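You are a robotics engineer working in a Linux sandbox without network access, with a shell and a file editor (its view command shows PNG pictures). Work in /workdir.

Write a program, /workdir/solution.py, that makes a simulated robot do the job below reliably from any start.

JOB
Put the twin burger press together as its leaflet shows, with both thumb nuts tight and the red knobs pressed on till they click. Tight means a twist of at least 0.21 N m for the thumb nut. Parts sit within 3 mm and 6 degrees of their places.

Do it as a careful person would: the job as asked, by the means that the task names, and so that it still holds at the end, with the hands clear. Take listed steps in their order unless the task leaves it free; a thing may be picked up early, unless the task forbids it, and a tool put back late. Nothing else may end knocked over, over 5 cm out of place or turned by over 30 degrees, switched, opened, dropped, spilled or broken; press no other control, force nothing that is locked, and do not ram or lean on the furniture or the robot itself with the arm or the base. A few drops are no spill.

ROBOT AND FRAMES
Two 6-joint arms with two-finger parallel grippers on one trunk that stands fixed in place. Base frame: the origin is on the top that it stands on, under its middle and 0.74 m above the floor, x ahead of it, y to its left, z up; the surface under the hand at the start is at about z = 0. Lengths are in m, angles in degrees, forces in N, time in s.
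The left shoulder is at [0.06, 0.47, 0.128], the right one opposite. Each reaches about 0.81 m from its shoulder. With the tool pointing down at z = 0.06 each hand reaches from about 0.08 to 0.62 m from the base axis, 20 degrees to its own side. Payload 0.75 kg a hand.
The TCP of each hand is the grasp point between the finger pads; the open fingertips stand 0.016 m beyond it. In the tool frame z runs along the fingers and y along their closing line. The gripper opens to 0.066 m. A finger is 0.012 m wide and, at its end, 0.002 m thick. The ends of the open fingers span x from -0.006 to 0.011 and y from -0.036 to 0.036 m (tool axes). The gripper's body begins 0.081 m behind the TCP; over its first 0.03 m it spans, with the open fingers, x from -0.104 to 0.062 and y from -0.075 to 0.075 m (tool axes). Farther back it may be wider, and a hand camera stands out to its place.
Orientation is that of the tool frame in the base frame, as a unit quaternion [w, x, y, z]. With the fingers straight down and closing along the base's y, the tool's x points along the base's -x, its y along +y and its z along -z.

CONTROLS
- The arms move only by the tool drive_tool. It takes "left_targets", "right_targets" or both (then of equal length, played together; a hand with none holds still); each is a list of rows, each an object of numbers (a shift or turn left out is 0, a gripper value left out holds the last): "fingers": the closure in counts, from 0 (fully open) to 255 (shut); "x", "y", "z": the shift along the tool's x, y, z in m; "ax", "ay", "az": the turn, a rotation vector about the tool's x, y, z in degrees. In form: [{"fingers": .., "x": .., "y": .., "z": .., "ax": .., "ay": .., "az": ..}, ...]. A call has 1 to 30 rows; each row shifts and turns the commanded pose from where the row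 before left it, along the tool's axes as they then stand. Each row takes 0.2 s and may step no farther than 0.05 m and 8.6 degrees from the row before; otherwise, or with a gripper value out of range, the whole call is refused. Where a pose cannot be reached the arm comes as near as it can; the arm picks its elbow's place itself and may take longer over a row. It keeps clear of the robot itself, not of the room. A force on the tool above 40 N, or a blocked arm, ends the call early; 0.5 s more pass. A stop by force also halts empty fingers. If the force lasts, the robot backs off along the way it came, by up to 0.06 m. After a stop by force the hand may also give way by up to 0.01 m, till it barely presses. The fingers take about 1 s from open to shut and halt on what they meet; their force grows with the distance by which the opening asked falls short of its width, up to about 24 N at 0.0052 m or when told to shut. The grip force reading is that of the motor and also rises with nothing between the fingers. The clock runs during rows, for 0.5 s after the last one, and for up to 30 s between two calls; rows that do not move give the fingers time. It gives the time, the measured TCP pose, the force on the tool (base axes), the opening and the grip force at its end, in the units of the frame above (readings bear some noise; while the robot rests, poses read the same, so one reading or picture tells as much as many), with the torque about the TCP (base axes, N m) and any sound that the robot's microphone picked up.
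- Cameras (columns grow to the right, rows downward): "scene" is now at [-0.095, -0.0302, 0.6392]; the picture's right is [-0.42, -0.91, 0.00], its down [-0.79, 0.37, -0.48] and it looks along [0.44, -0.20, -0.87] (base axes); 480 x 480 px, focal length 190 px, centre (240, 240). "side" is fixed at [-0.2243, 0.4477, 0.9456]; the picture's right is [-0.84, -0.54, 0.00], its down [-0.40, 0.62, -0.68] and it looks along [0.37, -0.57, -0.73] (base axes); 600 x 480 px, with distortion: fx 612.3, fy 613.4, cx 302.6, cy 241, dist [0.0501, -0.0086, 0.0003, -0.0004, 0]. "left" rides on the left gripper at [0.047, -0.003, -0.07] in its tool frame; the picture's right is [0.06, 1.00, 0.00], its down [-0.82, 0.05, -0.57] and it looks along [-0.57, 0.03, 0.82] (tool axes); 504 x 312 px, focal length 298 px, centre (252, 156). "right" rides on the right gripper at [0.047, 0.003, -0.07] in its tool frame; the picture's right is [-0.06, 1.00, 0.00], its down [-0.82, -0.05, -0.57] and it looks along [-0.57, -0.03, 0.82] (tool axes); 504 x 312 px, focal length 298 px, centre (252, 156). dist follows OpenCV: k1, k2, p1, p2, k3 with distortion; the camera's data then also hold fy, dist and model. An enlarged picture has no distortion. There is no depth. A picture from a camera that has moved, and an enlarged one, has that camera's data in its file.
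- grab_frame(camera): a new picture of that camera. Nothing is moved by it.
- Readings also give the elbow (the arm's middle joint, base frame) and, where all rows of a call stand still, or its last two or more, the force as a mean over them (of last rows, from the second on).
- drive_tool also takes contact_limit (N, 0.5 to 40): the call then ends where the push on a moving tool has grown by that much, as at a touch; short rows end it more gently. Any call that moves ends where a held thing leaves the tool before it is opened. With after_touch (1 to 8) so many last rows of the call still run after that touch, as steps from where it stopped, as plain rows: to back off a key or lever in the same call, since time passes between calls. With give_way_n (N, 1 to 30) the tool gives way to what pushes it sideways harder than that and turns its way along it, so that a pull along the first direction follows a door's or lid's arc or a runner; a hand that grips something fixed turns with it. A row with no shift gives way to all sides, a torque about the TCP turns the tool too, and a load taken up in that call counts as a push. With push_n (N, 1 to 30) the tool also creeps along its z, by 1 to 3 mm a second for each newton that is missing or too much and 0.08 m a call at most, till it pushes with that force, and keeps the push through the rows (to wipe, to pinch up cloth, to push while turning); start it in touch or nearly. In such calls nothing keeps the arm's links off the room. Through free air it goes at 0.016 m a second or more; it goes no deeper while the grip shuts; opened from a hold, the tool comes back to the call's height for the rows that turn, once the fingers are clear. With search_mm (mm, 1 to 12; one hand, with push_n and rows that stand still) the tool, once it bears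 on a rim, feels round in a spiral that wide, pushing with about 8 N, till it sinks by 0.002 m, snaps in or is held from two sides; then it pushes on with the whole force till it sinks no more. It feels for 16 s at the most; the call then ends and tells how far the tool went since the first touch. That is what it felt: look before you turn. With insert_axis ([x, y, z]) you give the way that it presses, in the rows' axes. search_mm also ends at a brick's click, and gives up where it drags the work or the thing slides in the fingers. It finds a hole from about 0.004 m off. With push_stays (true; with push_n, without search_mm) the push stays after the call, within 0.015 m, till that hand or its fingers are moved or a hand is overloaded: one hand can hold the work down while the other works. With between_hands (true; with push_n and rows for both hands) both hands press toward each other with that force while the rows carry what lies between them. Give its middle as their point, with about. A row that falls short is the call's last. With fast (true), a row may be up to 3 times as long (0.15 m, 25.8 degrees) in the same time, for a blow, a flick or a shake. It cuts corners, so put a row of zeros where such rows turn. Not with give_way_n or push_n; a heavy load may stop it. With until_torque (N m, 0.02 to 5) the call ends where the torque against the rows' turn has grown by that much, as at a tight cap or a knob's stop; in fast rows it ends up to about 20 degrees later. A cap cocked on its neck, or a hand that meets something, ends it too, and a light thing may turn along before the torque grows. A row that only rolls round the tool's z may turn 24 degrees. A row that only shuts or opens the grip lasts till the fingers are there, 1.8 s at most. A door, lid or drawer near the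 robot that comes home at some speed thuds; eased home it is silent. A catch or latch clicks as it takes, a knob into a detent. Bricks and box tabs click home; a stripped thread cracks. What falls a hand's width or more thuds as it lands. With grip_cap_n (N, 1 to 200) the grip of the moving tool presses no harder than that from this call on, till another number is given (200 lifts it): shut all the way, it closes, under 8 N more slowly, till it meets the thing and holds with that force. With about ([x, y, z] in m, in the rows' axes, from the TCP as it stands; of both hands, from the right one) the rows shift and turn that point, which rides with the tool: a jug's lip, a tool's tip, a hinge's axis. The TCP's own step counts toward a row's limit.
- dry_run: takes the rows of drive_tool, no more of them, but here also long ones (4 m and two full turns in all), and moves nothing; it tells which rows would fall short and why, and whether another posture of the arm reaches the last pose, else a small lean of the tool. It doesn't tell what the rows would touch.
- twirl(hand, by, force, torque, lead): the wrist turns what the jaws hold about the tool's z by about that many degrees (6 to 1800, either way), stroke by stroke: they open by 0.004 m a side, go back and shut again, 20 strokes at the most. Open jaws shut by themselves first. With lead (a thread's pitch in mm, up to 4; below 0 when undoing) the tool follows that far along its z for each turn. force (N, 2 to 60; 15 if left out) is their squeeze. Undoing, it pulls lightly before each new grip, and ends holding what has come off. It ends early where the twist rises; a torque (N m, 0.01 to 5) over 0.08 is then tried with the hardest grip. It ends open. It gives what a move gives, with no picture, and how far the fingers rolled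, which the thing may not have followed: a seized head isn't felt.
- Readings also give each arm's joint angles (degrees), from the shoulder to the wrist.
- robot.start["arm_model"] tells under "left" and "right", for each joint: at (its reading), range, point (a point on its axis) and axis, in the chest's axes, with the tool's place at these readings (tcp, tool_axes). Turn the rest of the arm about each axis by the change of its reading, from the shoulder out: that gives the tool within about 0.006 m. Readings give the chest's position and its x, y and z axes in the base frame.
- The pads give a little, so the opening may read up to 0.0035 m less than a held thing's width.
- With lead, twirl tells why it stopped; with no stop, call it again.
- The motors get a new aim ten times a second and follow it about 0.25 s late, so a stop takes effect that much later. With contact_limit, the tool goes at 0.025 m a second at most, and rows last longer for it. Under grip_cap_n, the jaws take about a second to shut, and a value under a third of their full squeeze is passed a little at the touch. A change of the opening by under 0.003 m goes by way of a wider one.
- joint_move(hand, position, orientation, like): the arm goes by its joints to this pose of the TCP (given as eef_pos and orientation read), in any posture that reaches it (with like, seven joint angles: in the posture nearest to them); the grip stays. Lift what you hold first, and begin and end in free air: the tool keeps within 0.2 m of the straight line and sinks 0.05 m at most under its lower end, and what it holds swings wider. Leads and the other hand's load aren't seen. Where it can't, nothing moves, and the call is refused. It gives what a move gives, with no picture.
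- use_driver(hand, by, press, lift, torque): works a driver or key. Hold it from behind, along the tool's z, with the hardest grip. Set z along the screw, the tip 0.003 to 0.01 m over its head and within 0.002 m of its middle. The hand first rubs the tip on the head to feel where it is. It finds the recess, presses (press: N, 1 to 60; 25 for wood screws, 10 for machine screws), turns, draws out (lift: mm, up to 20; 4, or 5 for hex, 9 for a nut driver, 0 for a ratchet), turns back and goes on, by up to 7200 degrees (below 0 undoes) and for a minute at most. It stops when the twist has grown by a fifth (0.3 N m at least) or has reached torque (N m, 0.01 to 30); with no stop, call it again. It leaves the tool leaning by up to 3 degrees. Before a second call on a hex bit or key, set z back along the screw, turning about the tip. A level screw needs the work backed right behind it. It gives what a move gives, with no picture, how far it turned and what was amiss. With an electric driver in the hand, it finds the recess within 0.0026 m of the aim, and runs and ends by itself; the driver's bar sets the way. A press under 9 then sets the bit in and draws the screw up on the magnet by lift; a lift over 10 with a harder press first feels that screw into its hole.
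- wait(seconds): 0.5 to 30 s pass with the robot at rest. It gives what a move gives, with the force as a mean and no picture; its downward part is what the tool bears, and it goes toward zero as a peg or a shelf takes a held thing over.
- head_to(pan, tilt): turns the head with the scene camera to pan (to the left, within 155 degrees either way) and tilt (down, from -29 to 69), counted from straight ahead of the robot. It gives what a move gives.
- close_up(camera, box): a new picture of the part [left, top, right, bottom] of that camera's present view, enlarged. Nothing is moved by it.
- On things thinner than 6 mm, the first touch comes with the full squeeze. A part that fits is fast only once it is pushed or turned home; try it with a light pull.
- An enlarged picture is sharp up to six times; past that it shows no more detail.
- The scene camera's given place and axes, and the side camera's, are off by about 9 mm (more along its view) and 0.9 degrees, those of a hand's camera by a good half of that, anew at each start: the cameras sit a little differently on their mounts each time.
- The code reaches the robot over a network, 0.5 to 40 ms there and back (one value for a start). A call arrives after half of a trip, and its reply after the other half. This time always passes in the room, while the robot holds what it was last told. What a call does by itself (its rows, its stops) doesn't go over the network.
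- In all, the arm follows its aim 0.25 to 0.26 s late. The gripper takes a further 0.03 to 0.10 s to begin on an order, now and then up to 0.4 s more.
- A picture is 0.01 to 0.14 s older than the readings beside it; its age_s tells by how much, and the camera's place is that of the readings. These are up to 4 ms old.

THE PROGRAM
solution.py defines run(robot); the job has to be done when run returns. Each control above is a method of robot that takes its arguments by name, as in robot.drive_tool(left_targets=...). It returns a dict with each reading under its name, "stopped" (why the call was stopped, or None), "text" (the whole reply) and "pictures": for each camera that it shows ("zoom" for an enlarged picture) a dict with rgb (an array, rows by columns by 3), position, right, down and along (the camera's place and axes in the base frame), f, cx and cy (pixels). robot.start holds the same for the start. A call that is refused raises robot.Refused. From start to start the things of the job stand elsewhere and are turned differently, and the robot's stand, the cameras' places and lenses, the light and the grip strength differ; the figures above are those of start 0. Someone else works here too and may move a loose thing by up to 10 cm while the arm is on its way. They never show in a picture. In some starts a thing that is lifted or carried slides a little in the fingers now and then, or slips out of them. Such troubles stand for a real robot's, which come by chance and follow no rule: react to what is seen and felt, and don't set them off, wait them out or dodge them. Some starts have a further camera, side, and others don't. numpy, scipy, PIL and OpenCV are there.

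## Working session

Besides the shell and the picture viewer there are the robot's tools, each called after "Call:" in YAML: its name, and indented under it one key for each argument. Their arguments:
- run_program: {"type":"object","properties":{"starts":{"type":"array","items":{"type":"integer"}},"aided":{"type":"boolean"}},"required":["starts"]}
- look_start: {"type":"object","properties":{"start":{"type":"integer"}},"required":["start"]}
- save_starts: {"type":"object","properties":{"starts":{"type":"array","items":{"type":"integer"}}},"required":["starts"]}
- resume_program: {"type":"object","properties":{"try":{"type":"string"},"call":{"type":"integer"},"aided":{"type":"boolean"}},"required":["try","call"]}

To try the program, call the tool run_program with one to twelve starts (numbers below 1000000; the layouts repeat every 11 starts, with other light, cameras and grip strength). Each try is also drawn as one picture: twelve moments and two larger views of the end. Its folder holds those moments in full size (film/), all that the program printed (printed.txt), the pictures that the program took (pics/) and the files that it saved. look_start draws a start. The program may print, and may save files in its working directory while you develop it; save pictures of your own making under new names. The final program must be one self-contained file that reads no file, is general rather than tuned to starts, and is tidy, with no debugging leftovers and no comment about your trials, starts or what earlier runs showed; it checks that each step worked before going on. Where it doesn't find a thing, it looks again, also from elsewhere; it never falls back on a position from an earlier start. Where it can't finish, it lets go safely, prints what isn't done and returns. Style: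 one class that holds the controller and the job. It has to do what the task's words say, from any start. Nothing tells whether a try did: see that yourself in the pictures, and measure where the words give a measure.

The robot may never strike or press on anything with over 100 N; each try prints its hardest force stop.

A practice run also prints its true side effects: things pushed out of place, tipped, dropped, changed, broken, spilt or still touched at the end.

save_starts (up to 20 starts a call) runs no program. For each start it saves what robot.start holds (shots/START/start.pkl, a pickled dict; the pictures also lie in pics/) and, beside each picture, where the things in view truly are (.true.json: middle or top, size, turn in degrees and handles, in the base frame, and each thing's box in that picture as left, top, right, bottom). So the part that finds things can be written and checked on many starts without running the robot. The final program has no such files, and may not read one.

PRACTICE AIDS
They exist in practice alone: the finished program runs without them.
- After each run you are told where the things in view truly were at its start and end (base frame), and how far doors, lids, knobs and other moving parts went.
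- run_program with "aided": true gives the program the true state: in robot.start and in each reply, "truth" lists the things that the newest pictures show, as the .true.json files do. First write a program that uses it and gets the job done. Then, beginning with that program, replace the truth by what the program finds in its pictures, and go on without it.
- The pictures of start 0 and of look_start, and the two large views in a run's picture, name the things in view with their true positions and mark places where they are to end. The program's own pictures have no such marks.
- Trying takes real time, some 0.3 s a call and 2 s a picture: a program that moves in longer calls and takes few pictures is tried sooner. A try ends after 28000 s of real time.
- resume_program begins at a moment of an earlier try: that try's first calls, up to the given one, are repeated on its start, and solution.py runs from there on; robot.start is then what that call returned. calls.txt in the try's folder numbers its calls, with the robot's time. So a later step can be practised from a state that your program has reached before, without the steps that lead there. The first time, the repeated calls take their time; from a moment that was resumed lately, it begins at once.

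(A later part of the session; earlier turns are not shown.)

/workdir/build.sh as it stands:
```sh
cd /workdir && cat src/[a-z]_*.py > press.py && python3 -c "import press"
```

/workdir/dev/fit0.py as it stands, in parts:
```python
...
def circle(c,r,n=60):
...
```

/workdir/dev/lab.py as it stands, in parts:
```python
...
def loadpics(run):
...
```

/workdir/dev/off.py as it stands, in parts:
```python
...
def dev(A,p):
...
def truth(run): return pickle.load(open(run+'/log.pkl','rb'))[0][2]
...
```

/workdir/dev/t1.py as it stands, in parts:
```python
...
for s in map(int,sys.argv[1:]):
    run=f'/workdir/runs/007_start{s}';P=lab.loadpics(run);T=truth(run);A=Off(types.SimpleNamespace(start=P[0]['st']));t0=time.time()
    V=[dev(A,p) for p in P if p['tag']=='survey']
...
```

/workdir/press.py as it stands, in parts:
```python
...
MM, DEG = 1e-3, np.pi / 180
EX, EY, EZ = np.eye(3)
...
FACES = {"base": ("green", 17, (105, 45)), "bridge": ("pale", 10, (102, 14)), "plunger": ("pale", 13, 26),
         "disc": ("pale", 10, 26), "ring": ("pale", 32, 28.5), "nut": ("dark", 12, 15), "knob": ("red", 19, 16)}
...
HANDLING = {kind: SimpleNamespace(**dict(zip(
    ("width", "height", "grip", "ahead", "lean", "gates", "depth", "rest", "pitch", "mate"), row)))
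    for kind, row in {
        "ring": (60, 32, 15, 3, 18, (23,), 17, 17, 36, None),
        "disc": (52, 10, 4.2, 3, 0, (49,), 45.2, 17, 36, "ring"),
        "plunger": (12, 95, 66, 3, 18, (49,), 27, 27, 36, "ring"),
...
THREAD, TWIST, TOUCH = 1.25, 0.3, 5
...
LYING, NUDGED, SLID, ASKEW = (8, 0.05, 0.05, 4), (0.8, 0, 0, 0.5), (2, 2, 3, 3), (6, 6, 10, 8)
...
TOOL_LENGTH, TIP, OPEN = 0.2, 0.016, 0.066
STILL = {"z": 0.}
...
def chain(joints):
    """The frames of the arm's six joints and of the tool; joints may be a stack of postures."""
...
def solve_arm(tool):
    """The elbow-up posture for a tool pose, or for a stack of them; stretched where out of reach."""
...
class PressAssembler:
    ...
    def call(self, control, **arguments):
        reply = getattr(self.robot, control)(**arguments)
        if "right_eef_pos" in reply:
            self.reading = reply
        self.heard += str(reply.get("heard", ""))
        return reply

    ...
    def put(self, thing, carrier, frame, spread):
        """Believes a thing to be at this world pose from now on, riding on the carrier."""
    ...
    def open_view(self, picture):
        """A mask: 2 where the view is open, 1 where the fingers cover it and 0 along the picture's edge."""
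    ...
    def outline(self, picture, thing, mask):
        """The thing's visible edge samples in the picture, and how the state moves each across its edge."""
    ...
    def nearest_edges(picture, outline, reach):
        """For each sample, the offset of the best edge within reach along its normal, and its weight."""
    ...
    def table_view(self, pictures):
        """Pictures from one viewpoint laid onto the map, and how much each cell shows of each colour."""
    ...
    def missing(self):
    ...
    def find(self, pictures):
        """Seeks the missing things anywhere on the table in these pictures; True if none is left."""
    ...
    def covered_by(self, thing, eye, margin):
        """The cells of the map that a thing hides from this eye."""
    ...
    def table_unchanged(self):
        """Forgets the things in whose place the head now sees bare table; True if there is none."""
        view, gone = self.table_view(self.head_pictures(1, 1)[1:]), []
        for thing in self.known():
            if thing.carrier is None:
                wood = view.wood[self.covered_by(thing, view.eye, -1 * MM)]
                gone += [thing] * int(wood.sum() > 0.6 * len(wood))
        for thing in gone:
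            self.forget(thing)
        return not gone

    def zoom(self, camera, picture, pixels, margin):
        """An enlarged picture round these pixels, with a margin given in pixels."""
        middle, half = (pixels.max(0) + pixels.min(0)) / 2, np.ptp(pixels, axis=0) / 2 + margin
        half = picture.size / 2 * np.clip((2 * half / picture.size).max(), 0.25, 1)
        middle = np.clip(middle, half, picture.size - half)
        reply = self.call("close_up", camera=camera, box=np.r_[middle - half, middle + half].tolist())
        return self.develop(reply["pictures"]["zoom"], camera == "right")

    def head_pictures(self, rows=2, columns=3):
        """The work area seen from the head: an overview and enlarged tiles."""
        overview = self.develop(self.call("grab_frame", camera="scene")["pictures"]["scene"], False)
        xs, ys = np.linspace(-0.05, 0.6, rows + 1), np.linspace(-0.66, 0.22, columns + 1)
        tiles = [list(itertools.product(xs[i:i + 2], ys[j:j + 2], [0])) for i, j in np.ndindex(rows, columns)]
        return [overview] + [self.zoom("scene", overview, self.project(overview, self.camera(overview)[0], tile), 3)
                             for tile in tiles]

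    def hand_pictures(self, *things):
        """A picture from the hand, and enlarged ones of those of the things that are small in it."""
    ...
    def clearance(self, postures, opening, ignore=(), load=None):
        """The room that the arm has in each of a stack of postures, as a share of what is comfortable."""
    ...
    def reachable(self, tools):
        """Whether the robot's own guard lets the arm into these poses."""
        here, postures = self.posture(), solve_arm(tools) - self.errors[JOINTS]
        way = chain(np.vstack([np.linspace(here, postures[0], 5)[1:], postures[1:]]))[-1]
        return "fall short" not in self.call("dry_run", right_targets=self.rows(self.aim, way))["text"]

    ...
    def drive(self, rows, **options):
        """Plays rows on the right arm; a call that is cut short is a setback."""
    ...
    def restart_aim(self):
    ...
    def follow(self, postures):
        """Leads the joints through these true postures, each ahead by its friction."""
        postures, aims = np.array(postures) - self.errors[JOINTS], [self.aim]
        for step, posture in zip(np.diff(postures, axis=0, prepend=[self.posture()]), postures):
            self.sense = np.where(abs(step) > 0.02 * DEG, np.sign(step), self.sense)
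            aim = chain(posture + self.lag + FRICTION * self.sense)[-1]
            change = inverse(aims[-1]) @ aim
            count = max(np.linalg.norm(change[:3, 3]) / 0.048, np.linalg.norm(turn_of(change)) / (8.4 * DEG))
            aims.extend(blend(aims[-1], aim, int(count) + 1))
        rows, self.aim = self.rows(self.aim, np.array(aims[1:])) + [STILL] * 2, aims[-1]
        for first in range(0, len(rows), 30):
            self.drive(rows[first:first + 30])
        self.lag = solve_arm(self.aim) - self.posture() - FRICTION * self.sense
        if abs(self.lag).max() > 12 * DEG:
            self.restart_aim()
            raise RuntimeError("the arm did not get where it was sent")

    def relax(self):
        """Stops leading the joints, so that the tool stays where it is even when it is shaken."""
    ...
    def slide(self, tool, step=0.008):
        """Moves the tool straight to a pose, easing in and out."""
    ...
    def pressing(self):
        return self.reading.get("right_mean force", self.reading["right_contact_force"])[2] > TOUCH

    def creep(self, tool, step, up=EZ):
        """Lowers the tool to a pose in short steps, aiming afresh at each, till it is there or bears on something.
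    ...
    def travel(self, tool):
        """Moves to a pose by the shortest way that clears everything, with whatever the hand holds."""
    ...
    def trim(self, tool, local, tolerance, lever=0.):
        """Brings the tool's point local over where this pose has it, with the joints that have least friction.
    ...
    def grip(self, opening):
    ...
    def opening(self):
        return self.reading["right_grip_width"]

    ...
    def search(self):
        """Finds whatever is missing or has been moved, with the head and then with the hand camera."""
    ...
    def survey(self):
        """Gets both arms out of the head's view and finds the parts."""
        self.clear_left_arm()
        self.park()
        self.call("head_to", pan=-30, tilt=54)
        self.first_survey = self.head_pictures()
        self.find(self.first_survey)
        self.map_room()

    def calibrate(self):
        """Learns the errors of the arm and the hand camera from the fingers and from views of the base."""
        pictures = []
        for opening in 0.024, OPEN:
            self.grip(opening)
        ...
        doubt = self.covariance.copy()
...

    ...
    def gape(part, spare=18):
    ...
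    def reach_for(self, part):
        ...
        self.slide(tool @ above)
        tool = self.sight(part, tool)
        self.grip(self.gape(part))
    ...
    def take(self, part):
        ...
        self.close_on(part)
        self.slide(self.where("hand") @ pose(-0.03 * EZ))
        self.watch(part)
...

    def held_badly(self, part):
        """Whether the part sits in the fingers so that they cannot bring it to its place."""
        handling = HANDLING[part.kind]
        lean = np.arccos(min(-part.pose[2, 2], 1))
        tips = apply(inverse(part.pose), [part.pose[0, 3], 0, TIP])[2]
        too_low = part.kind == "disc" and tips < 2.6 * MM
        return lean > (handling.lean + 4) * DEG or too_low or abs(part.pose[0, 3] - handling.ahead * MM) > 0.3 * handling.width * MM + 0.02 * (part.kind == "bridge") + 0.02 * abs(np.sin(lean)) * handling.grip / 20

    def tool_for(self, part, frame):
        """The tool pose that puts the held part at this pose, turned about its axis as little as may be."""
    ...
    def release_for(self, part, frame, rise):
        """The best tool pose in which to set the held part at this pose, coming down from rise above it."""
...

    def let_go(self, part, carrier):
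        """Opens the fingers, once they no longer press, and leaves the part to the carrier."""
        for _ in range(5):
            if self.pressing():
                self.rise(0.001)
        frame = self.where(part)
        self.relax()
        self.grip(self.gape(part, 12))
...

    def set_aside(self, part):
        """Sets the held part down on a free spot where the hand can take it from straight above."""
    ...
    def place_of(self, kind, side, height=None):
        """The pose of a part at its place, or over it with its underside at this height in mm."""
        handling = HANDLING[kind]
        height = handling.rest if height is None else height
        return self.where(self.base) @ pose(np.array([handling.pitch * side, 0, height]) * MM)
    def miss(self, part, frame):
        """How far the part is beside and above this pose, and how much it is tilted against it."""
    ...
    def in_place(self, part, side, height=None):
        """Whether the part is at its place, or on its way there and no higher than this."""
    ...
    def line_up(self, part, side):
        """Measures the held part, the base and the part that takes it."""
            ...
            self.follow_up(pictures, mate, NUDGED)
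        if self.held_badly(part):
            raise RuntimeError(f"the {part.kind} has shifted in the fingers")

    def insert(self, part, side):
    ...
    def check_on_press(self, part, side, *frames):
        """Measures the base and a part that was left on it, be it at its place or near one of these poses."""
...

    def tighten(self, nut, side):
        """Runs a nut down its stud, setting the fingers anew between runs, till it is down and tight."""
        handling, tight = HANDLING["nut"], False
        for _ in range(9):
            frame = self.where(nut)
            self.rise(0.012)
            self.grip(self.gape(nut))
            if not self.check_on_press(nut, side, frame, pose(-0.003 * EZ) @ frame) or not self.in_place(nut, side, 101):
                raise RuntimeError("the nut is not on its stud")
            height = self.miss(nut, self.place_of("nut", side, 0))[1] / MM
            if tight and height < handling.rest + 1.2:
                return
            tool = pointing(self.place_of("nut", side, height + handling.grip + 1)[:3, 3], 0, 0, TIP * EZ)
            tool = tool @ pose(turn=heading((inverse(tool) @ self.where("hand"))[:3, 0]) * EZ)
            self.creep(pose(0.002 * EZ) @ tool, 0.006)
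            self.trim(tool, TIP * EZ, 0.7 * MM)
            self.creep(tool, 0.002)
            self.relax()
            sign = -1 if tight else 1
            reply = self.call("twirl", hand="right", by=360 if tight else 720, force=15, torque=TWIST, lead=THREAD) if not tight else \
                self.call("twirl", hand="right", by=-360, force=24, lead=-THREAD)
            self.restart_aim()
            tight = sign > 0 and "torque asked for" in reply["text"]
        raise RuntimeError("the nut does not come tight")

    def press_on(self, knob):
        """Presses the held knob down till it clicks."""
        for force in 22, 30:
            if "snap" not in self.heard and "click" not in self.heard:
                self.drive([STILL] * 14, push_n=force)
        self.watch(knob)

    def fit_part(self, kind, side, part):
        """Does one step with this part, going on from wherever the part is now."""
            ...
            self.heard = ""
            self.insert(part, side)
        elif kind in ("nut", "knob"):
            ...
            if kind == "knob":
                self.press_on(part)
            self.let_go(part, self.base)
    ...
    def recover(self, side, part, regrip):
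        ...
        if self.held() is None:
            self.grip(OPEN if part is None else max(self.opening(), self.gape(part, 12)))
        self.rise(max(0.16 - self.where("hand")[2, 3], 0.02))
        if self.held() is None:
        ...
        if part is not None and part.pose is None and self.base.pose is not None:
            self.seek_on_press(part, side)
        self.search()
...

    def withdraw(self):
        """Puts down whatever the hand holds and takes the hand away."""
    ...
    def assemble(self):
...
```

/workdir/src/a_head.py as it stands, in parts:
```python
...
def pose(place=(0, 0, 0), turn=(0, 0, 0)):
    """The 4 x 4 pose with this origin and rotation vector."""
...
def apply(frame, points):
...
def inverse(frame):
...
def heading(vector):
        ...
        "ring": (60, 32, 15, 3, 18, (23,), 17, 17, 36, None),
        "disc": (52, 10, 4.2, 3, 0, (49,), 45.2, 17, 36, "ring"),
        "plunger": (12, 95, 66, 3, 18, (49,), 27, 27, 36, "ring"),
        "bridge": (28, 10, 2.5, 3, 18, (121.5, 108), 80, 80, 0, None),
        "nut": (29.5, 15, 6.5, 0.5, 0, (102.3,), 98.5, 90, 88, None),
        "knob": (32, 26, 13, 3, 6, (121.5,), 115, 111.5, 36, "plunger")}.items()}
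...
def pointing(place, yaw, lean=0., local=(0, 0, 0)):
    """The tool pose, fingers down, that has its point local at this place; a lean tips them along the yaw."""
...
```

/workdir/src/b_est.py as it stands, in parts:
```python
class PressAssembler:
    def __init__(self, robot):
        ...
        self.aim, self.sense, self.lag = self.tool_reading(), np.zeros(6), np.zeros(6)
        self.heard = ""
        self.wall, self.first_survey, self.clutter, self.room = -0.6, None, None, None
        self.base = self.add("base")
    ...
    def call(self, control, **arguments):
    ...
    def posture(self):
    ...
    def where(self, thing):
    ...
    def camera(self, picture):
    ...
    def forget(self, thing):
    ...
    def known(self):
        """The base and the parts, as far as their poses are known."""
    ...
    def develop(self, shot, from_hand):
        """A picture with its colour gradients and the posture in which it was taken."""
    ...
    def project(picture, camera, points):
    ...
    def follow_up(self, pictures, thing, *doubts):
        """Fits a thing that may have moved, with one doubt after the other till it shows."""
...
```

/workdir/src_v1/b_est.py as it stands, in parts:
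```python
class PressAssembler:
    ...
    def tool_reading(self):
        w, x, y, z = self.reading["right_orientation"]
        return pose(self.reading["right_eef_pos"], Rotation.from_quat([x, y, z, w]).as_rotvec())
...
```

```bash
cd /workdir; cat > dev/ed.py <<'EOF'
import glob
def sub(old,new):
    hits=[f for f in glob.glob('/workdir/src/*.py') if old in open(f).read()]
    assert len(hits)==1 and open(hits[0]).read().count(old)==1,(hits,old[:70])
    s=open(hits[0]).read();open(hits[0],'w').write(s.replace(old,new))
def method(name,new):
    import re
    for f in glob.glob('/workdir/src/*.py'):
        s=open(f).read()
        m=re.search(r'^(    @staticmethod\n)?    def '+name+r'\(.*?\n(?=\n    (def |@|# ----)|\n\ndef |\n?\Z)',s,re.S|re.M)
        if m:
            new=new.strip('\n')
            open(f,'w').write(s[:m.start()]+(new+'\n'+s[m.end():] if new else s[m.end()+1:]));return
    raise KeyError(name)
EOF
python3 - <<'EOF'
import sys;sys.path.insert(0,'dev')
from ed import *
method('held_badly','''
    def held_badly(self, part):
        """Whether the part sits in the fingers so that they cannot bring it to its place."""
        handling = HANDLING[part.kind]
        lean = np.arccos(min(-part.pose[2, 2], 1))
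        tips = apply(inverse(part.pose), [handling.ahead * MM, 0, TIP])[2]
        return lean > (handling.lean + 4) * DEG or (part.kind in ("ring", "disc") and tips < 0.6 * handling.grip * MM)
''')
sub('"disc": (52, 10, 4.2, 3, 0,','"disc": (52, 10, 4.2, 3, 3,')
sub('"nut": (29.5, 15, 6.5, 0.5, 0,','"nut": (29.5, 15, 6.5, 3, 12,')
method('tighten','''
    def tighten(self, nut, side):
        """Runs a nut down its stud, setting the fingers anew between runs, till it is down and tight.

        A nut that goes stiff before it is down is turned back once round.
        """
        handling, stiff = HANDLING["nut"], False
        for _ in range(9):
            frame = self.where(nut)
            self.grip(self.gape(nut))
            self.rise(0.012)
            if not (self.check_on_press(nut, side, frame, pose(-0.003 * EZ) @ frame) and self.in_place(nut, side, 101)):
                raise RuntimeError("the nut is not on its stud")
            height = self.miss(nut, self.place_of("nut", side, 0))[1] / MM
            if stiff and height < handling.rest + 1.2:
                return
            tool = self.place_of("nut", side, height + handling.grip + 1) @ pointing(0, 0, 0, TIP * EZ)
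            tool = tool @ pose(turn=heading((inverse(tool) @ self.where("hand"))[:3, 0]) * EZ)
            self.creep(pose(0.002 * EZ) @ tool, 0.006)
            self.trim(tool, TIP * EZ, 0.7 * MM)
            self.creep(tool, 0.002)
            self.relax()
            run = dict(by=-360, force=24, lead=-THREAD) if stiff else dict(by=720, force=15, lead=THREAD, torque=TWIST)
            stiff = "torque asked for" in self.call("twirl", hand="right", **run)["text"]
            self.restart_aim()
        raise RuntimeError("the nut does not come tight")
''')
method('press_on','''
    def press_on(self, knob):
        """Presses the held knob down, and once more and harder if it has not clicked."""
        for force in 25, 30:
            self.drive([STILL] * 12, push_n=force)
            if "snap" in self.heard or "click" in self.heard:
                break
''')
sub("self.press_on(part)","self.press_on()");sub("def press_on(self, knob)","def press_on(self)")
sub('''            self.heard = ""
            self.insert''','''            self.insert''')
sub('''        handling = HANDLING[kind]
        if part.carrier == "hand" or not''','''        handling, self.heard = HANDLING[kind], ""
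        if part.carrier == "hand" or not''')
method('let_go','''
    def let_go(self, part, carrier):
        frame = self.where(part)
        self.relax()
        self.grip(self.gape(part, 12))
        self.put(part, carrier, frame, (1, 1, 1, 1))
''')
method('rise','''
    def lift_to(self, tool):
        """Slides to a pose, and again if the tool stays well below it."""
        for _ in range(3):
            self.slide(tool)
            if (tool - self.where("hand"))[2, 3] < 5 * MM:
                break

    def rise(self, height):
        self.lift_to(pose(height * EZ) @ self.where("hand"))
''')
sub('''        if abs(self.lag).max() > 12 * DEG:
''','''        if abs(self.posture() - postures[-1]).max() > 7 * DEG:
''')
sub('self.slide(self.where("hand") @ pose(-0.03 * EZ))','self.lift_to(self.where("hand") @ pose(-0.03 * EZ))')
method('sight','''
    def sight(self, part, tool, *doubts):
        """Looks at a part and returns the tool pose, shifted by as much as the part has."""
        before = self.where(part)
        if not self.follow_up(self.hand_pictures(part), part, *doubts, LYING if part.carrier is None else SLID):
            self.forget(part)
            raise RuntimeError(f"the {part.kind} is not where it was")
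        after = self.where(part)
        return (after @ inverse(before) if part.kind == "bridge" else pose((after - before)[:3, 3])) @ tool
''')
sub('tool = self.sight(part, tool)','tool = self.sight(part, tool, NUDGED)')
sub('''        if self.held_badly(part):
            raise RuntimeError(f"the {part.kind} has shifted in the fingers")
''','')
method('insert','''
    def over_place(self, part, side, height, centred=False):
        """The tool pose that holds the part at this height over the part that takes it, or over its place."""
        frame, mate = self.place_of(part.kind, side, height), self.fitted.get((HANDLING[part.kind].mate, side))
        if mate is not None and not centred:
            frame[:2, 3] = apply(self.where(mate), HANDLING[mate.kind].height * MM * EZ)[:2]
        return self.tool_for(part, frame)

    def lower_in(self, part, side, offset):
        """Lowers the held part into its place, aiming finely before each narrow fit; stops where it catches."""
        handling = HANDLING[part.kind]
        for gate in handling.gates:
            if self.where(part)[2, 3] > gate * MM:
                tool = pose(offset) @ self.over_place(part, side, gate + 2)
                self.creep(tool, 0.005)
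                self.trim(tool, part.pose[:3, 3], 0.55 * MM, 0.06 * (part.kind == "bridge"))
                if self.creep(pose(offset) @ self.over_place(part, side, max(gate - 4, handling.depth)), 0.003) > 2 * MM:
                    return
        self.creep(self.over_place(part, side, handling.depth, part.kind == "plunger"), 0.006)

    def insert(self, part, side):
        """Carries the held part over its place and puts it in; where it catches, lifts it and aims again."""
        handling = HANDLING[part.kind]
        hover = (max(handling.gates[0] + 35, 115) - handling.depth) * MM
        tool = self.release_for(part, self.place_of(part.kind, side, handling.depth), hover)
        if tool is None:
            raise RuntimeError(f"there is no room to put the {part.kind} in")
        self.travel(pose(hover * EZ) @ tool)
        self.line_up(part, side)
        gate = handling.gates[0]
        for offset in 0.7 * MM * np.array([0 * EX, 0 * EX, EX, EY, -EX, -EY]):
            if self.held_badly(part):
                raise RuntimeError(f"the {part.kind} has shifted in the fingers")
            self.lift_to(self.over_place(part, side, gate + 10))
            self.line_up(part, side)
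            self.lower_in(part, side, offset)
            self.line_up(part, side)
            if self.in_place(part, side, handling.depth):
                return
            gate = min((gate for gate in handling.gates if gate + 3 > self.where(part)[2, 3] / MM), default=gate)
        raise RuntimeError(f"the {part.kind} does not go in")
''')
sub('''            self.grip(OPEN if part is None else max(self.opening(), self.gape(part, 12)))
''','''            self.grip(self.opening() + 0.012)
''')
method('head_pictures','''
    def head_pictures(self, rows=2, columns=3):
        """The work area seen from the head, in enlarged tiles."""
        xs, ys = np.linspace(-0.05, 0.6, rows + 1), np.linspace(-0.66, 0.22, columns + 1)
        tiles = [list(itertools.product(xs[i:i + 2], ys[j:j + 2], [0])) for i, j in np.ndindex(rows, columns)]
        overview = self.first_survey[0]
        return [self.zoom("scene", overview, self.project(overview, self.camera(overview)[0], tile), 3) for tile in tiles]
''')
sub('self.head_pictures(1, 1)[1:]','self.head_pictures(1, 1)')
sub('''        self.first_survey = self.head_pictures()
''','''        self.first_survey = [self.develop(self.call("grab_frame", camera="scene")["pictures"]["scene"], False)]
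        self.first_survey += self.head_pictures()
''')
EOF
sh build.sh
cat > dev/t2.py <<'EOF'
from off import *
import time
class Off(PressAssembler):
    def reachable(s,t): return True
for s in map(int,sys.argv[1:]):
    run=f'/workdir/runs/007_start{s}';P=lab.loadpics(run);T=truth(run);A=Off(types.SimpleNamespace(start=P[0]['st']));t0=time.time()
    V=[dev(A,p) for p in P if p['tag']=='survey']
    ok=A.find(V);view=A.table_view(V[:1]);o=''
    for t in A.known():
        f=t.pose;r=[]
        for d in(0,.005,.05):
            t.pose=pose([d*.7,-d*.7,0])@f;r.append(view.wood[A.covered_by(t,view.eye,-1*MM)].mean())
        t.pose=f;o+=f' {t.kind[:2]} {r[0]:.1f}/{r[1]:.1f}/{r[2]:.1f}'
    print(s,[t.kind for t in A.missing()],o)
EOF
cd dev; python3 t2.py 1 2 3 4 5 6 7 8 9 10 11
```

```text
1 []  ba 0.1/0.1/0.5 br 0.0/0.0/0.4 pl 0.2/0.2/0.9 pl 0.2/0.2/0.9 di 0.0/0.1/1.0 di 0.0/0.1/1.0 ri 1.0/1.0/1.0 ri 1.0/0.9/0.9 nu 0.5/0.5/0.3 nu 0.5/0.5/1.0 kn 0.0/0.1/1.0 kn 0.0/0.1/1.0
2 []  ba 0.1/0.1/0.5 br 0.0/0.0/0.7 pl 0.2/0.2/0.7 pl 0.2/0.2/0.9 di 0.0/0.0/0.9 di 0.0/0.0/1.0 ri 0.7/0.6/1.0 ri 0.9/0.9/1.0 nu 0.4/0.4/1.0 nu 0.4/0.4/1.0 kn 0.0/0.1/1.0 kn 0.0/0.1/1.0
3 []  ba 0.1/0.1/0.5 br 0.1/0.1/0.6 pl 0.2/0.2/0.9 pl 0.2/0.2/0.9 di 0.0/0.0/1.0 di 0.0/0.1/1.0 ri 0.9/0.8/1.0 ri 1.0/0.9/1.0 nu 0.4/0.5/1.0 nu 0.3/0.4/1.0 kn 0.0/0.1/1.0 kn 0.0/0.0/1.0
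4 ['nut', 'knob']  ba 0.1/0.1/0.4 br 0.1/0.1/1.0 pl 0.1/0.1/0.9 pl 0.1/0.2/0.9 di 0.0/0.0/1.0 di 0.0/0.0/1.0 ri 1.0/0.9/0.5 ri 1.0/0.9/1.0 nu 0.4/0.3/0.0 kn 0.0/0.1/1.0
5 []  ba 0.1/0.1/0.5 br 0.2/0.2/0.8 pl 0.2/0.2/0.9 pl 0.2/0.2/0.9 di 0.0/0.0/1.0 di 0.0/0.0/0.9 ri 1.0/0.9/1.0 ri 0.5/0.3/0.9 nu 0.4/0.5/1.0 nu 0.3/0.4/1.0 kn 0.0/0.0/1.0 kn 0.0/0.0/0.7
6 []  ba 0.1/0.1/0.5 br 0.1/0.1/1.0 pl 0.2/0.2/0.9 pl 0.2/0.2/0.8 di 0.0/0.1/1.0 di 0.0/0.0/1.0 ri 1.0/1.0/1.0 ri 1.0/0.9/1.0 nu 0.3/0.4/1.0 nu 0.3/0.4/1.0 kn 0.0/0.0/1.0 kn 0.0/0.0/1.0
7 []  ba 0.1/0.1/0.5 br 0.1/0.1/1.0 pl 0.2/0.3/0.9 pl 0.3/0.2/0.8 di 0.0/0.1/1.0 di 0.0/0.1/1.0 ri 0.9/0.9/0.8 ri 0.7/0.6/1.0 nu 0.5/0.5/1.0 nu 0.5/0.5/1.0 kn 0.0/0.0/1.0 kn 0.0/0.0/1.0
8 []  ba 0.0/0.1/0.5 br 0.0/0.0/0.8 pl 0.2/0.2/0.9 pl 0.2/0.2/0.8 di 0.0/0.0/1.0 di 0.0/0.0/0.9 ri 0.9/0.9/0.8 ri 1.0/1.0/1.0 nu 0.4/0.4/1.0 nu 0.4/0.4/1.0 kn 0.0/0.1/1.0 kn 0.0/0.1/1.0
9 []  ba 0.1/0.1/0.5 br 0.0/0.0/0.4 pl 0.2/0.2/0.9 pl 0.2/0.2/0.7 di 0.0/0.0/1.0 di 0.0/0.1/1.0 ri 1.0/0.9/1.0 ri 1.0/0.9/1.0 nu 0.4/0.5/1.0 nu 0.3/0.4/1.0 kn 0.0/0.1/1.0 kn 0.0/0.0/1.0
10 []  ba 0.1/0.1/0.5 br 0.0/0.0/1.0 pl 0.2/0.2/0.5 pl 0.2/0.2/0.9 di 0.0/0.0/1.0 di 0.0/0.1/1.0 ri 1.0/1.0/1.0 ri 1.0/1.0/1.0 nu 0.6/0.6/1.0 nu 0.5/0.5/1.0 kn 0.0/0.1/1.0 kn 0.0/0.1/1.0
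11 []  ba 0.1/0.1/0.5 br 0.0/0.1/1.0 pl 0.1/0.1/0.9 pl 0.2/0.2/0.9 di 0.0/0.0/1.0 di 0.0/0.1/1.0 ri 0.9/0.9/1.0 ri 1.0/0.9/1.0 nu 0.3/0.4/1.0 nu 0.2/0.2/0.0 kn 0.0/0.0/1.0 kn 0.0/0.0/1.0
```

```bash
cd /workdir/dev; cat > t2.py <<'EOF'
from off import *
import time
class Off(PressAssembler):
    def reachable(s,t): return True
for s in map(int,sys.argv[1:]):
    run=f'/workdir/runs/007_start{s}';P=lab.loadpics(run);T=truth(run);A=Off(types.SimpleNamespace(start=P[0]['st']));t0=time.time()
    V=[dev(A,p) for p in P if p['tag']=='survey']
    ok=A.find(V);view=A.table_view(V[:1]);o=''
    rough=abs(view.light-cv2.GaussianBlur(view.light,(0,0),3))
    for t in A.known():
        if t.kind not in('ring','nut','plunger'): continue
        f=t.pose;r=[]
        for d in(0,.005,.07):
            t.pose=pose([d*.7,-d*.7,0])@f;c=A.covered_by(t,view.eye,3*MM);r.append(f'{getattr(view,FACES[t.kind][0])[c].mean():.2f},{rough[c].mean():.3f}')
        t.pose=f;o+=f' {t.kind[:2]} '+'/'.join(r[1:])
    print(s,o)
EOF
python3 t2.py 1 2 3 5 6 7 10
```

```text
1  pl 0.68,0.034/0.00,0.012 pl 0.64,0.029/0.15,0.012 ri 0.08,0.027/0.01,0.011 ri 0.11,0.026/0.36,0.027 nu 0.55,0.092/0.99,0.033 nu 0.46,0.081/0.00,0.006
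2  pl 0.67,0.046/0.54,0.014 pl 0.70,0.054/0.01,0.011 ri 0.44,0.060/0.02,0.010 ri 0.19,0.043/0.01,0.009 nu 0.56,0.074/0.00,0.007 nu 0.51,0.076/0.00,0.008
3  pl 0.62,0.037/0.19,0.015 pl 0.63,0.029/0.02,0.021 ri 0.24,0.040/0.04,0.022 ri 0.09,0.026/0.05,0.013 nu 0.57,0.065/0.00,0.005 nu 0.62,0.071/0.00,0.009
5  pl 0.70,0.057/0.01,0.018 pl 0.63,0.034/0.05,0.015 ri 0.21,0.038/0.02,0.009 ri 0.60,0.084/0.06,0.023 nu 0.52,0.091/0.00,0.007 nu 0.57,0.090/0.00,0.009
6  pl 0.62,0.040/0.04,0.017 pl 0.50,0.070/0.32,0.023 ri 0.09,0.043/0.02,0.024 ri 0.21,0.051/0.03,0.017 nu 0.53,0.104/0.00,0.007 nu 0.54,0.104/0.00,0.008
7  pl 0.61,0.024/0.08,0.014 pl 0.59,0.023/0.07,0.014 ri 0.18,0.028/0.40,0.020 ri 0.43,0.052/0.04,0.010 nu 0.50,0.078/0.00,0.006 nu 0.49,0.069/0.00,0.012
10  pl 0.80,0.036/0.68,0.014 pl 0.60,0.024/0.01,0.018 ri 0.06,0.025/0.11,0.012 ri 0.05,0.016/0.03,0.010 nu 0.47,0.071/0.00,0.008 nu 0.54,0.067/0.00,0.009
```

```bash
cd /workdir; python3 - <<'EOF'
import sys;sys.path.insert(0,'dev')
from ed import *
method('table_unchanged','''
    def table_unchanged(self):
        """Forgets the things in whose place the head now sees bare table; True if there is none.

        The rings mirror the table and are left to the hand camera.
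        """
        view = self.table_view(self.head_pictures(1, 1))
        gone = [thing for thing in self.known() if thing.carrier is None and thing.kind != "ring"
                and (view.wood - getattr(view, FACES[thing.kind][0]))[self.covered_by(thing, view.eye, 0)].mean() > 0.6]
        for thing in gone:
            self.forget(thing)
        return not gone
''')
EOF
sh build.sh
cat > dev/wrap.py <<'EOF'
"""Development wrapper: logs calls, fits and moves of press.PressAssembler."""
import sys,pickle,traceback,time,os,json
sys.path[:0]=['/workdir','/workdir/dev']
import numpy as np, cv2
from press import *
np.set_printoptions(suppress=True,linewidth=200,precision=1)
def overlay(A,p,things):
    im=p.rgb[...,::-1].copy();m=A.open_view(p)
    for t in things:
        if t.pose is None: continue
        o=A.outline(p,t,m)
        if len(o.scale)<4: continue
        off,w=A.nearest_edges(p,o,.5*MM)
        for (a,b),k in zip(o.pixels,w): cv2.circle(im,(int(a*16),int(b*16)),10,(255,0,255) if k>.25 else (255,255,0),-1,cv2.LINE_AA,4)
    return im
class Dev(PressAssembler):
    def __init__(s,robot):
        s.f=open('log.txt','w',buffering=1);s.n=0;s.depth=0;s.k=0;s.t0=time.time();os.makedirs('ov',exist_ok=True);s.raw=[];s.shares=[];super().__init__(robot)
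    def say(s,*a): print(f'{s.n:4d} {s.reading["clock"]:6.1f}',' '*s.depth,*a,file=s.f)
    def call(s,control,**k):
        r=super().call(control,**k);s.n+=1
        s.raw.append((s.n,control,k,{a:b for a,b in r.items() if a not in('pictures','truth')}))
        t=r['text']
        if control=='dry_run':
            if 'fall short' in t: s.say('DRY',t[:200].replace('\n',' | '))
        elif control not in('grab_frame','close_up'):
            extra=[l for l in t.split('\n') if not l.startswith(('left_','right_','chest','head pan','clock','right joints allow','left joints allow'))]
            if extra or 'push_n' in k: s.say('CALL',control,{a:b for a,b in k.items() if 'targets' not in a},' | '.join(extra)[:330],'tool',s.where('hand')[:3,3]/MM,'open',r['right_grip_width'])
        return r
    def match(s,*a):
        r=super().match(*a);s.shares.append(r[0]);return r
    def fit(s,pictures,t,reach,enough=.65):
        b=s.frame(t,pictures[0].joints)[0]
        ok=super().fit(pictures,t,reach,enough);s.k+=1
        a=s.frame(t,pictures[0].joints)[0];loc=t.pose
        s.say(f'fit#{s.k} {t.kind}','ok' if ok else 'NO',' '.join(f'{x:.2f}' for x in s.shares),'at',a[:3,3]/MM,'d',(a-b)[:3,3]/MM,'tilt',a[:2,2]/DEG,*(['in hand',loc[:3,3]/MM,f'{np.arccos(min(1,-loc[2,2]))/DEG:.0f}'] if t.carrier=='hand' else []),f'yaw {heading(a[:3,0])/DEG:.1f}'*(t.kind=='base'));s.shares=[]
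        if pictures[0].joints is not None:
            sel=pictures[:2] if len(pictures)<5 else pictures[1:4:2]
            cv2.imwrite(f'ov/{s.k:03d}.jpg',np.hstack([overlay(s,p,[t]) for p in sel]),[1,88])
        return ok
    def follow(s,postures):
        try: super().follow(postures)
        finally:
            e=s.where('hand');g=chain(postures[-1])[-1]
            s.say('move',len(postures),'to',g[:3,3]/MM,'err',(e-g)[:3,3]/MM,'F',np.array(s.reading.get('right_mean force',s.reading['right_contact_force'])))
    def choose(s,tools,costs,opening,retreat,ignore=(),load=None):
        t=super().choose(tools,costs,opening,retreat,ignore,load)
        s.say('choose',None if t is None else f'q {solve_arm(t)/DEG} lean {np.arccos(min(1,-t[2,2]))/DEG:.0f} room {s.clearance(solve_arm(t),opening,ignore,load):.2f}');return t
    def grip(s,o):
        super().grip(o);s.say(f'grip {o/MM:.0f} -> {s.opening()/MM:.1f}')
    def miss(s,part,frame):
        m=super().miss(part,frame)
        if m[0]<.03: s.say('miss',np.array(m)/[MM,MM,DEG])
        return m
    def forget(s,t):
        s.say('FORGET',t.kind);super().forget(t)
def traced(name):
    def f(s,*a,**k):
        s.say('>>',name,*[getattr(x,'kind',x) for x in a if not isinstance(x,(np.ndarray,list))]);s.depth+=1
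        try: return getattr(super(Dev,s),name)(*a,**k)
        except RuntimeError as e:
            if not getattr(e,'said',0): s.say('!!',name,e);e.said=1
            raise
        finally: s.depth-=1
    setattr(Dev,name,f)
for n in('survey','calibrate','take','insert','lower_in','set_aside','let_go','do_step','tighten','press_on','recover','search','sweep','seek_on_press','stand_up','withdraw'):
    if hasattr(PressAssembler,n): traced(n)
def run(robot,cls=Dev):
    A=cls(robot)
    try: A.assemble()
    except Exception as e:
        A.say(traceback.format_exc());print('CRASHED',repr(e)[:150])
    finally:
        A.say('errors',A.errors[:6]/DEG,A.errors[6:9]/MM,'wall',A.wall,'real',time.time()-A.t0)
        pickle.dump(A.raw,open('raw.pkl','wb'))
EOF
cat > dev/fake.py <<'EOF'
"""A crude stand-in robot with perfect motion and no pictures, to shake out coding errors in the job logic."""
import sys,types,os;sys.path[:0]=['/workdir','/workdir/dev']
os.makedirs('/workdir/tmp/fake',exist_ok=True);os.chdir('/workdir/tmp/fake')
from wrap import *
import lab,off
class Refused(Exception): pass
class Robot:
    Refused=Refused
    def __init__(r,st,P):
        r.start=st;r.P=P;w,x,y,z=st['right_orientation'];r.T=pose(st['right_eef_pos'],Rotation.from_quat([x,y,z,w]).as_rotvec());r.w=.066;r.tw=0;r.k=0
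    def rep(r,text=''):
        x,y,z,w=Rotation.from_matrix(r.T[:3,:3]).as_quat();return dict(r.start,right_eef_pos=r.T[:3,3].copy(),right_orientation=[w,x,y,z],right_grip_width=r.w,stopped=None,text=text)
    def drive_tool(r,right_targets=(),left_targets=(),**k):
        assert 1<=len(right_targets)+len(left_targets)<=30
        for row in right_targets:
            v=np.array([row.get(a,0) for a in'xyz']);a=np.array([row.get(a,0) for a in('ax','ay','az')]);assert np.linalg.norm(v)<=.05 and np.linalg.norm(a)<=8.6
            r.T=r.T@pose(v,a*DEG)
            if 'fingers' in row: r.w=.066*(1-row['fingers']/255) or r.A.next_width
        return r.rep()
    def dry_run(r,right_targets): assert len(right_targets)<=30;return dict(text='ok',stopped=None)
    def head_to(r,**k): return r.rep()
    def twirl(r,**k):
        r.tw+=1;n=r.A.cur;n.pose=pose([0,0,-.00283])@n.pose;return r.rep('torque asked for'*(r.tw%3==0))
    def pic(r,camera):
        if camera=='scene': r.k+=1;return r.P[(r.k-1) if r.k<8 else 0]
        return next(p for p in r.P if p['cam']=='right')
    def grab_frame(r,camera): return dict(pictures={camera:r.pic(camera)},text='',stopped=None)
    def close_up(r,camera,box): return dict(pictures={'zoom':r.pic(camera)},text='',stopped=None)
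class F(Dev):
    def match(s,pictures,t,reach):
        if pictures[0].joints is None: return super().match(pictures,t,reach)
        if t.kind=='nut': s.cur=t
        if t.carrier is s.base and t.kind=='nut' and np.allclose(s.where(t),s.place_of('nut',np.sign(t.pose[0,3]))): return .7,s.covariance
        return .9,s.covariance
    def close_on(s,p): s.next_width=(HANDLING[p.kind].width-1.2)*MM;super().close_on(p)
for st in sys.argv[1:]:
    P=lab.loadpics(f'/workdir/runs/007_start{st}');r=Robot(P[0]['st'],P);A=F(r);r.A=A;t=time.time();A.assemble();print(st,A.n,time.time()-t)
EOF
python3 dev/fake.py 7 2>&1 | tail -20
```

```text
Setback with a disc: something has been moved.
Setback with a nut: the nut is not on its stud.
Setback with a nut: the nut is not on its stud.
Setback with a nut: the nut is not on its stud.
Setback with a nut: the nut is not on its stud.
Setback with a nut: the nut is not on its stud.
Setback with a nut: the nut is not on its stud.
Setback with a nut: the nut is not on its stud.
Giving up: the nut could not be fitted.
Not fitted: nut, nut, knob, knob.
7 762 33.4138126373291
```

```bash
cd /workdir; grep -n -m1 -A28 ">> tighten" tmp/fake/log.txt | cut -c1-170; grep -c . tmp/fake/log.txt
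```

```text
919: 520    4.0   >> tighten nut 1
920- 521    4.0    CALL drive_tool {}  tool [ 332.53 -159.48  122.27] open 0.04762352941176471
921- 521    4.0    grip 48 -> 47.6
922- 522    4.0    CALL drive_tool {}  tool [ 333.06 -158.89  141.88] open 0.04762352941176471
923- 522    4.0    move 3 to [ 332.53 -159.48  134.27] err [0.52 0.6  7.61] F [ 0.7 -0.7 -1.9]
924- 524    4.0    fit#128 base ok  at [ 325.49 -250.02    0.  ] d [0. 0. 0.] tilt [-0. -0.] yaw 85.3
925- 524    4.0    fit#129 nut ok  at [ 333.15 -160.86   95.47] d [0. 0. 0.] tilt [0.64 1.19] 
926- 524    4.0    miss [ 1.52 -5.53  1.36]
927- 524    4.0    miss [ 1.52 95.47  1.36]
928- 525    4.0    CALL drive_tool {}  tool [ 332.55 -164.77  120.8 ] open 0.04762352941176471
929- 525    4.0    move 4 to [ 332.76 -162.32  135.88] err [ -0.2   -2.45 -15.08] F [ 0.7 -0.7 -1.9]
930- 526    4.0    CALL drive_tool {}  tool [ 331.47 -161.35  120.75] open 0.04762352941176471
931- 526    4.0    move 1 to [ 332.87 -162.58  120.75] err [-1.4   1.24  0.  ] F [ 0.7 -0.7 -1.9]
932- 527    4.0    CALL drive_tool {}  tool [ 334.05 -163.14  120.74] open 0.04762352941176471
933- 527    4.0    move 1 to [ 332.65 -161.9   120.74] err [ 1.4  -1.24  0.  ] F [ 0.7 -0.7 -1.9]
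934- 528    4.0    CALL drive_tool {}  tool [ 331.72 -161.08  120.74] open 0.04762352941176471
935- 528    4.0    move 1 to [ 333.12 -162.32  120.74] err [-1.4   1.24  0.  ] F [ 0.7 -0.7 -1.9]
936- 529    4.0    CALL drive_tool {}  tool [ 334.05 -163.14  120.74] open 0.04762352941176471
937- 529    4.0    move 1 to [ 332.66 -161.9   120.74] err [ 1.4  -1.24  0.  ] F [ 0.7 -0.7 -1.9]
938- 530    4.0    CALL drive_tool {}  tool [ 331.72 -161.08  120.74] open 0.04762352941176471
939- 530    4.0    move 1 to [ 333.12 -162.32  120.74] err [-1.4   1.24  0.  ] F [ 0.7 -0.7 -1.9]
940- 531    4.0    CALL drive_tool {}  tool [ 334.05 -163.14  120.74] open 0.04762352941176471
941- 531    4.0    move 1 to [ 332.66 -161.9   120.74] err [ 1.4  -1.24  0.  ] F [ 0.7 -0.7 -1.9]
942- 532    4.0    CALL drive_tool {}  tool [ 331.72 -161.08  120.74] open 0.04762352941176471
943- 532    4.0    move 1 to [ 333.12 -162.32  120.74] err [-1.4   1.24  0.  ] F [ 0.7 -0.7 -1.9]
944- 533    4.0    CALL drive_tool {}  tool [ 333.42 -162.78  130.46] open 0.04762352941176471
945- 533    4.0    move 2 to [ 332.76 -162.32  118.97] err [ 0.66 -0.46 11.49] F [ 0.7 -0.7 -1.9]
946- 534    4.0    CALL drive_tool {}  tool [ 333.43 -160.36  120.57] open 0.04762352941176471
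947- 534    4.0    move 2 to [ 332.76 -162.32  128.46] err [ 0.67  1.96 -7.89] F [ 0.7 -0.7 -1.9]
1354
```

```bash
cd /workdir; ls; cat solution.py; cat build.sh; wc -l src/*.py press.py; cat dev/wrap.py
```

```text
__pycache__
build.sh
dev
mont.py
pics
press.py
runs
shots
solution.py
src
src_v1
start0
tmp
import sys; sys.path.insert(0,'/workdir/dev')
from wrap import run
cd /workdir && cat src/[a-z]_*.py > press.py && python3 -c "import press"
   245 src/a_head.py
   303 src/b_est.py
   143 src/c_find.py
   189 src/d_move.py
   444 src/e_job.py
  1324 press.py
  2648 total
"""Development wrapper: logs calls, fits and moves of press.PressAssembler."""
import sys,pickle,traceback,time,os,json
sys.path[:0]=['/workdir','/workdir/dev']
import numpy as np, cv2
from press import *
np.set_printoptions(suppress=True,linewidth=200,precision=1)
def overlay(A,p,things):
    im=p.rgb[...,::-1].copy();m=A.open_view(p)
    for t in things:
        if t.pose is None: continue
        o=A.outline(p,t,m)
        if len(o.scale)<4: continue
        off,w=A.nearest_edges(p,o,.5*MM)
        for (a,b),k in zip(o.pixels,w): cv2.circle(im,(int(a*16),int(b*16)),10,(255,0,255) if k>.25 else (255,255,0),-1,cv2.LINE_AA,4)
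    return im
class Dev(PressAssembler):
    def __init__(s,robot):
        s.f=open('log.txt','w',buffering=1);s.n=0;s.depth=0;s.k=0;s.t0=time.time();os.makedirs('ov',exist_ok=True);s.raw=[];s.shares=[];super().__init__(robot)
    def say(s,*a): print(f'{s.n:4d} {s.reading["clock"]:6.1f}',' '*s.depth,*a,file=s.f)
    def call(s,control,**k):
        r=super().call(control,**k);s.n+=1
        s.raw.append((s.n,control,k,{a:b for a,b in r.items() if a not in('pictures','truth')}))
        t=r['text']
        if control=='dry_run':
            if 'fall short' in t: s.say('DRY',t[:200].replace('\n',' | '))
        elif control not in('grab_frame','close_up'):
            extra=[l for l in t.split('\n') if not l.startswith(('left_','right_','chest','head pan','clock','right joints allow','left joints allow'))]
            if extra or 'push_n' in k: s.say('CALL',control,{a:b for a,b in k.items() if 'targets' not in a},' | '.join(extra)[:330],'tool',s.where('hand')[:3,3]/MM,'open',r['right_grip_width'])
        return r
    def match(s,*a):
        r=super().match(*a);s.shares.append(r[0]);return r
    def fit(s,pictures,t,reach,enough=.65):
        b=s.frame(t,pictures[0].joints)[0]
        ok=super().fit(pictures,t,reach,enough);s.k+=1
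        a=s.frame(t,pictures[0].joints)[0];loc=t.pose
        s.say(f'fit#{s.k} {t.kind}','ok' if ok else 'NO',' '.join(f'{x:.2f}' for x in s.shares),'at',a[:3,3]/MM,'d',(a-b)[:3,3]/MM,'tilt',a[:2,2]/DEG,*(['in hand',loc[:3,3]/MM,f'{np.arccos(min(1,-loc[2,2]))/DEG:.0f}'] if t.carrier=='hand' else []),f'yaw {heading(a[:3,0])/DEG:.1f}'*(t.kind=='base'));s.shares=[]
        if pictures[0].joints is not None:
            sel=pictures[:2] if len(pictures)<5 else pictures[1:4:2]
            cv2.imwrite(f'ov/{s.k:03d}.jpg',np.hstack([overlay(s,p,[t]) for p in sel]),[1,88])
        return ok
    def follow(s,postures):
        try: super().follow(postures)
        finally:
            e=s.where('hand');g=chain(postures[-1])[-1]
            s.say('move',len(postures),'to',g[:3,3]/MM,'err',(e-g)[:3,3]/MM,'F',np.array(s.reading.get('right_mean force',s.reading['right_contact_force'])))
    def choose(s,tools,costs,opening,retreat,ignore=(),load=None):
        t=super().choose(tools,costs,opening,retreat,ignore,load)
        s.say('choose',None if t is None else f'q {solve_arm(t)/DEG} lean {np.arccos(min(1,-t[2,2]))/DEG:.0f} room {s.clearance(solve_arm(t),opening,ignore,load):.2f}');return t
    def grip(s,o):
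        super().grip(o);s.say(f'grip {o/MM:.0f} -> {s.opening()/MM:.1f}')
    def miss(s,part,frame):
        m=super().miss(part,frame)
        if m[0]<.03: s.say('miss',np.array(m)/[MM,MM,DEG])
        return m
    def forget(s,t):
        s.say('FORGET',t.kind);super().forget(t)
def traced(name):
    def f(s,*a,**k):
        s.say('>>',name,*[getattr(x,'kind',x) for x in a if not isinstance(x,(np.ndarray,list))]);s.depth+=1
        try: return getattr(super(Dev,s),name)(*a,**k)
        except RuntimeError as e:
            if not getattr(e,'said',0): s.say('!!',name,e);e.said=1
            raise
        finally: s.depth-=1
    setattr(Dev,name,f)
for n in('survey','calibrate','take','insert','lower_in','set_aside','let_go','do_step','tighten','press_on','recover','search','sweep','seek_on_press','stand_up','withdraw'):
    if hasattr(PressAssembler,n): traced(n)
def run(robot,cls=Dev):
    A=cls(robot)
    try: A.assemble()
    except Exception as e:
        A.say(traceback.format_exc());print('CRASHED',repr(e)[:150])
    finally:
        A.say('errors',A.errors[:6]/DEG,A.errors[6:9]/MM,'wall',A.wall,'real',time.time()-A.t0)
        pickle.dump(A.raw,open('raw.pkl','wb'))
```

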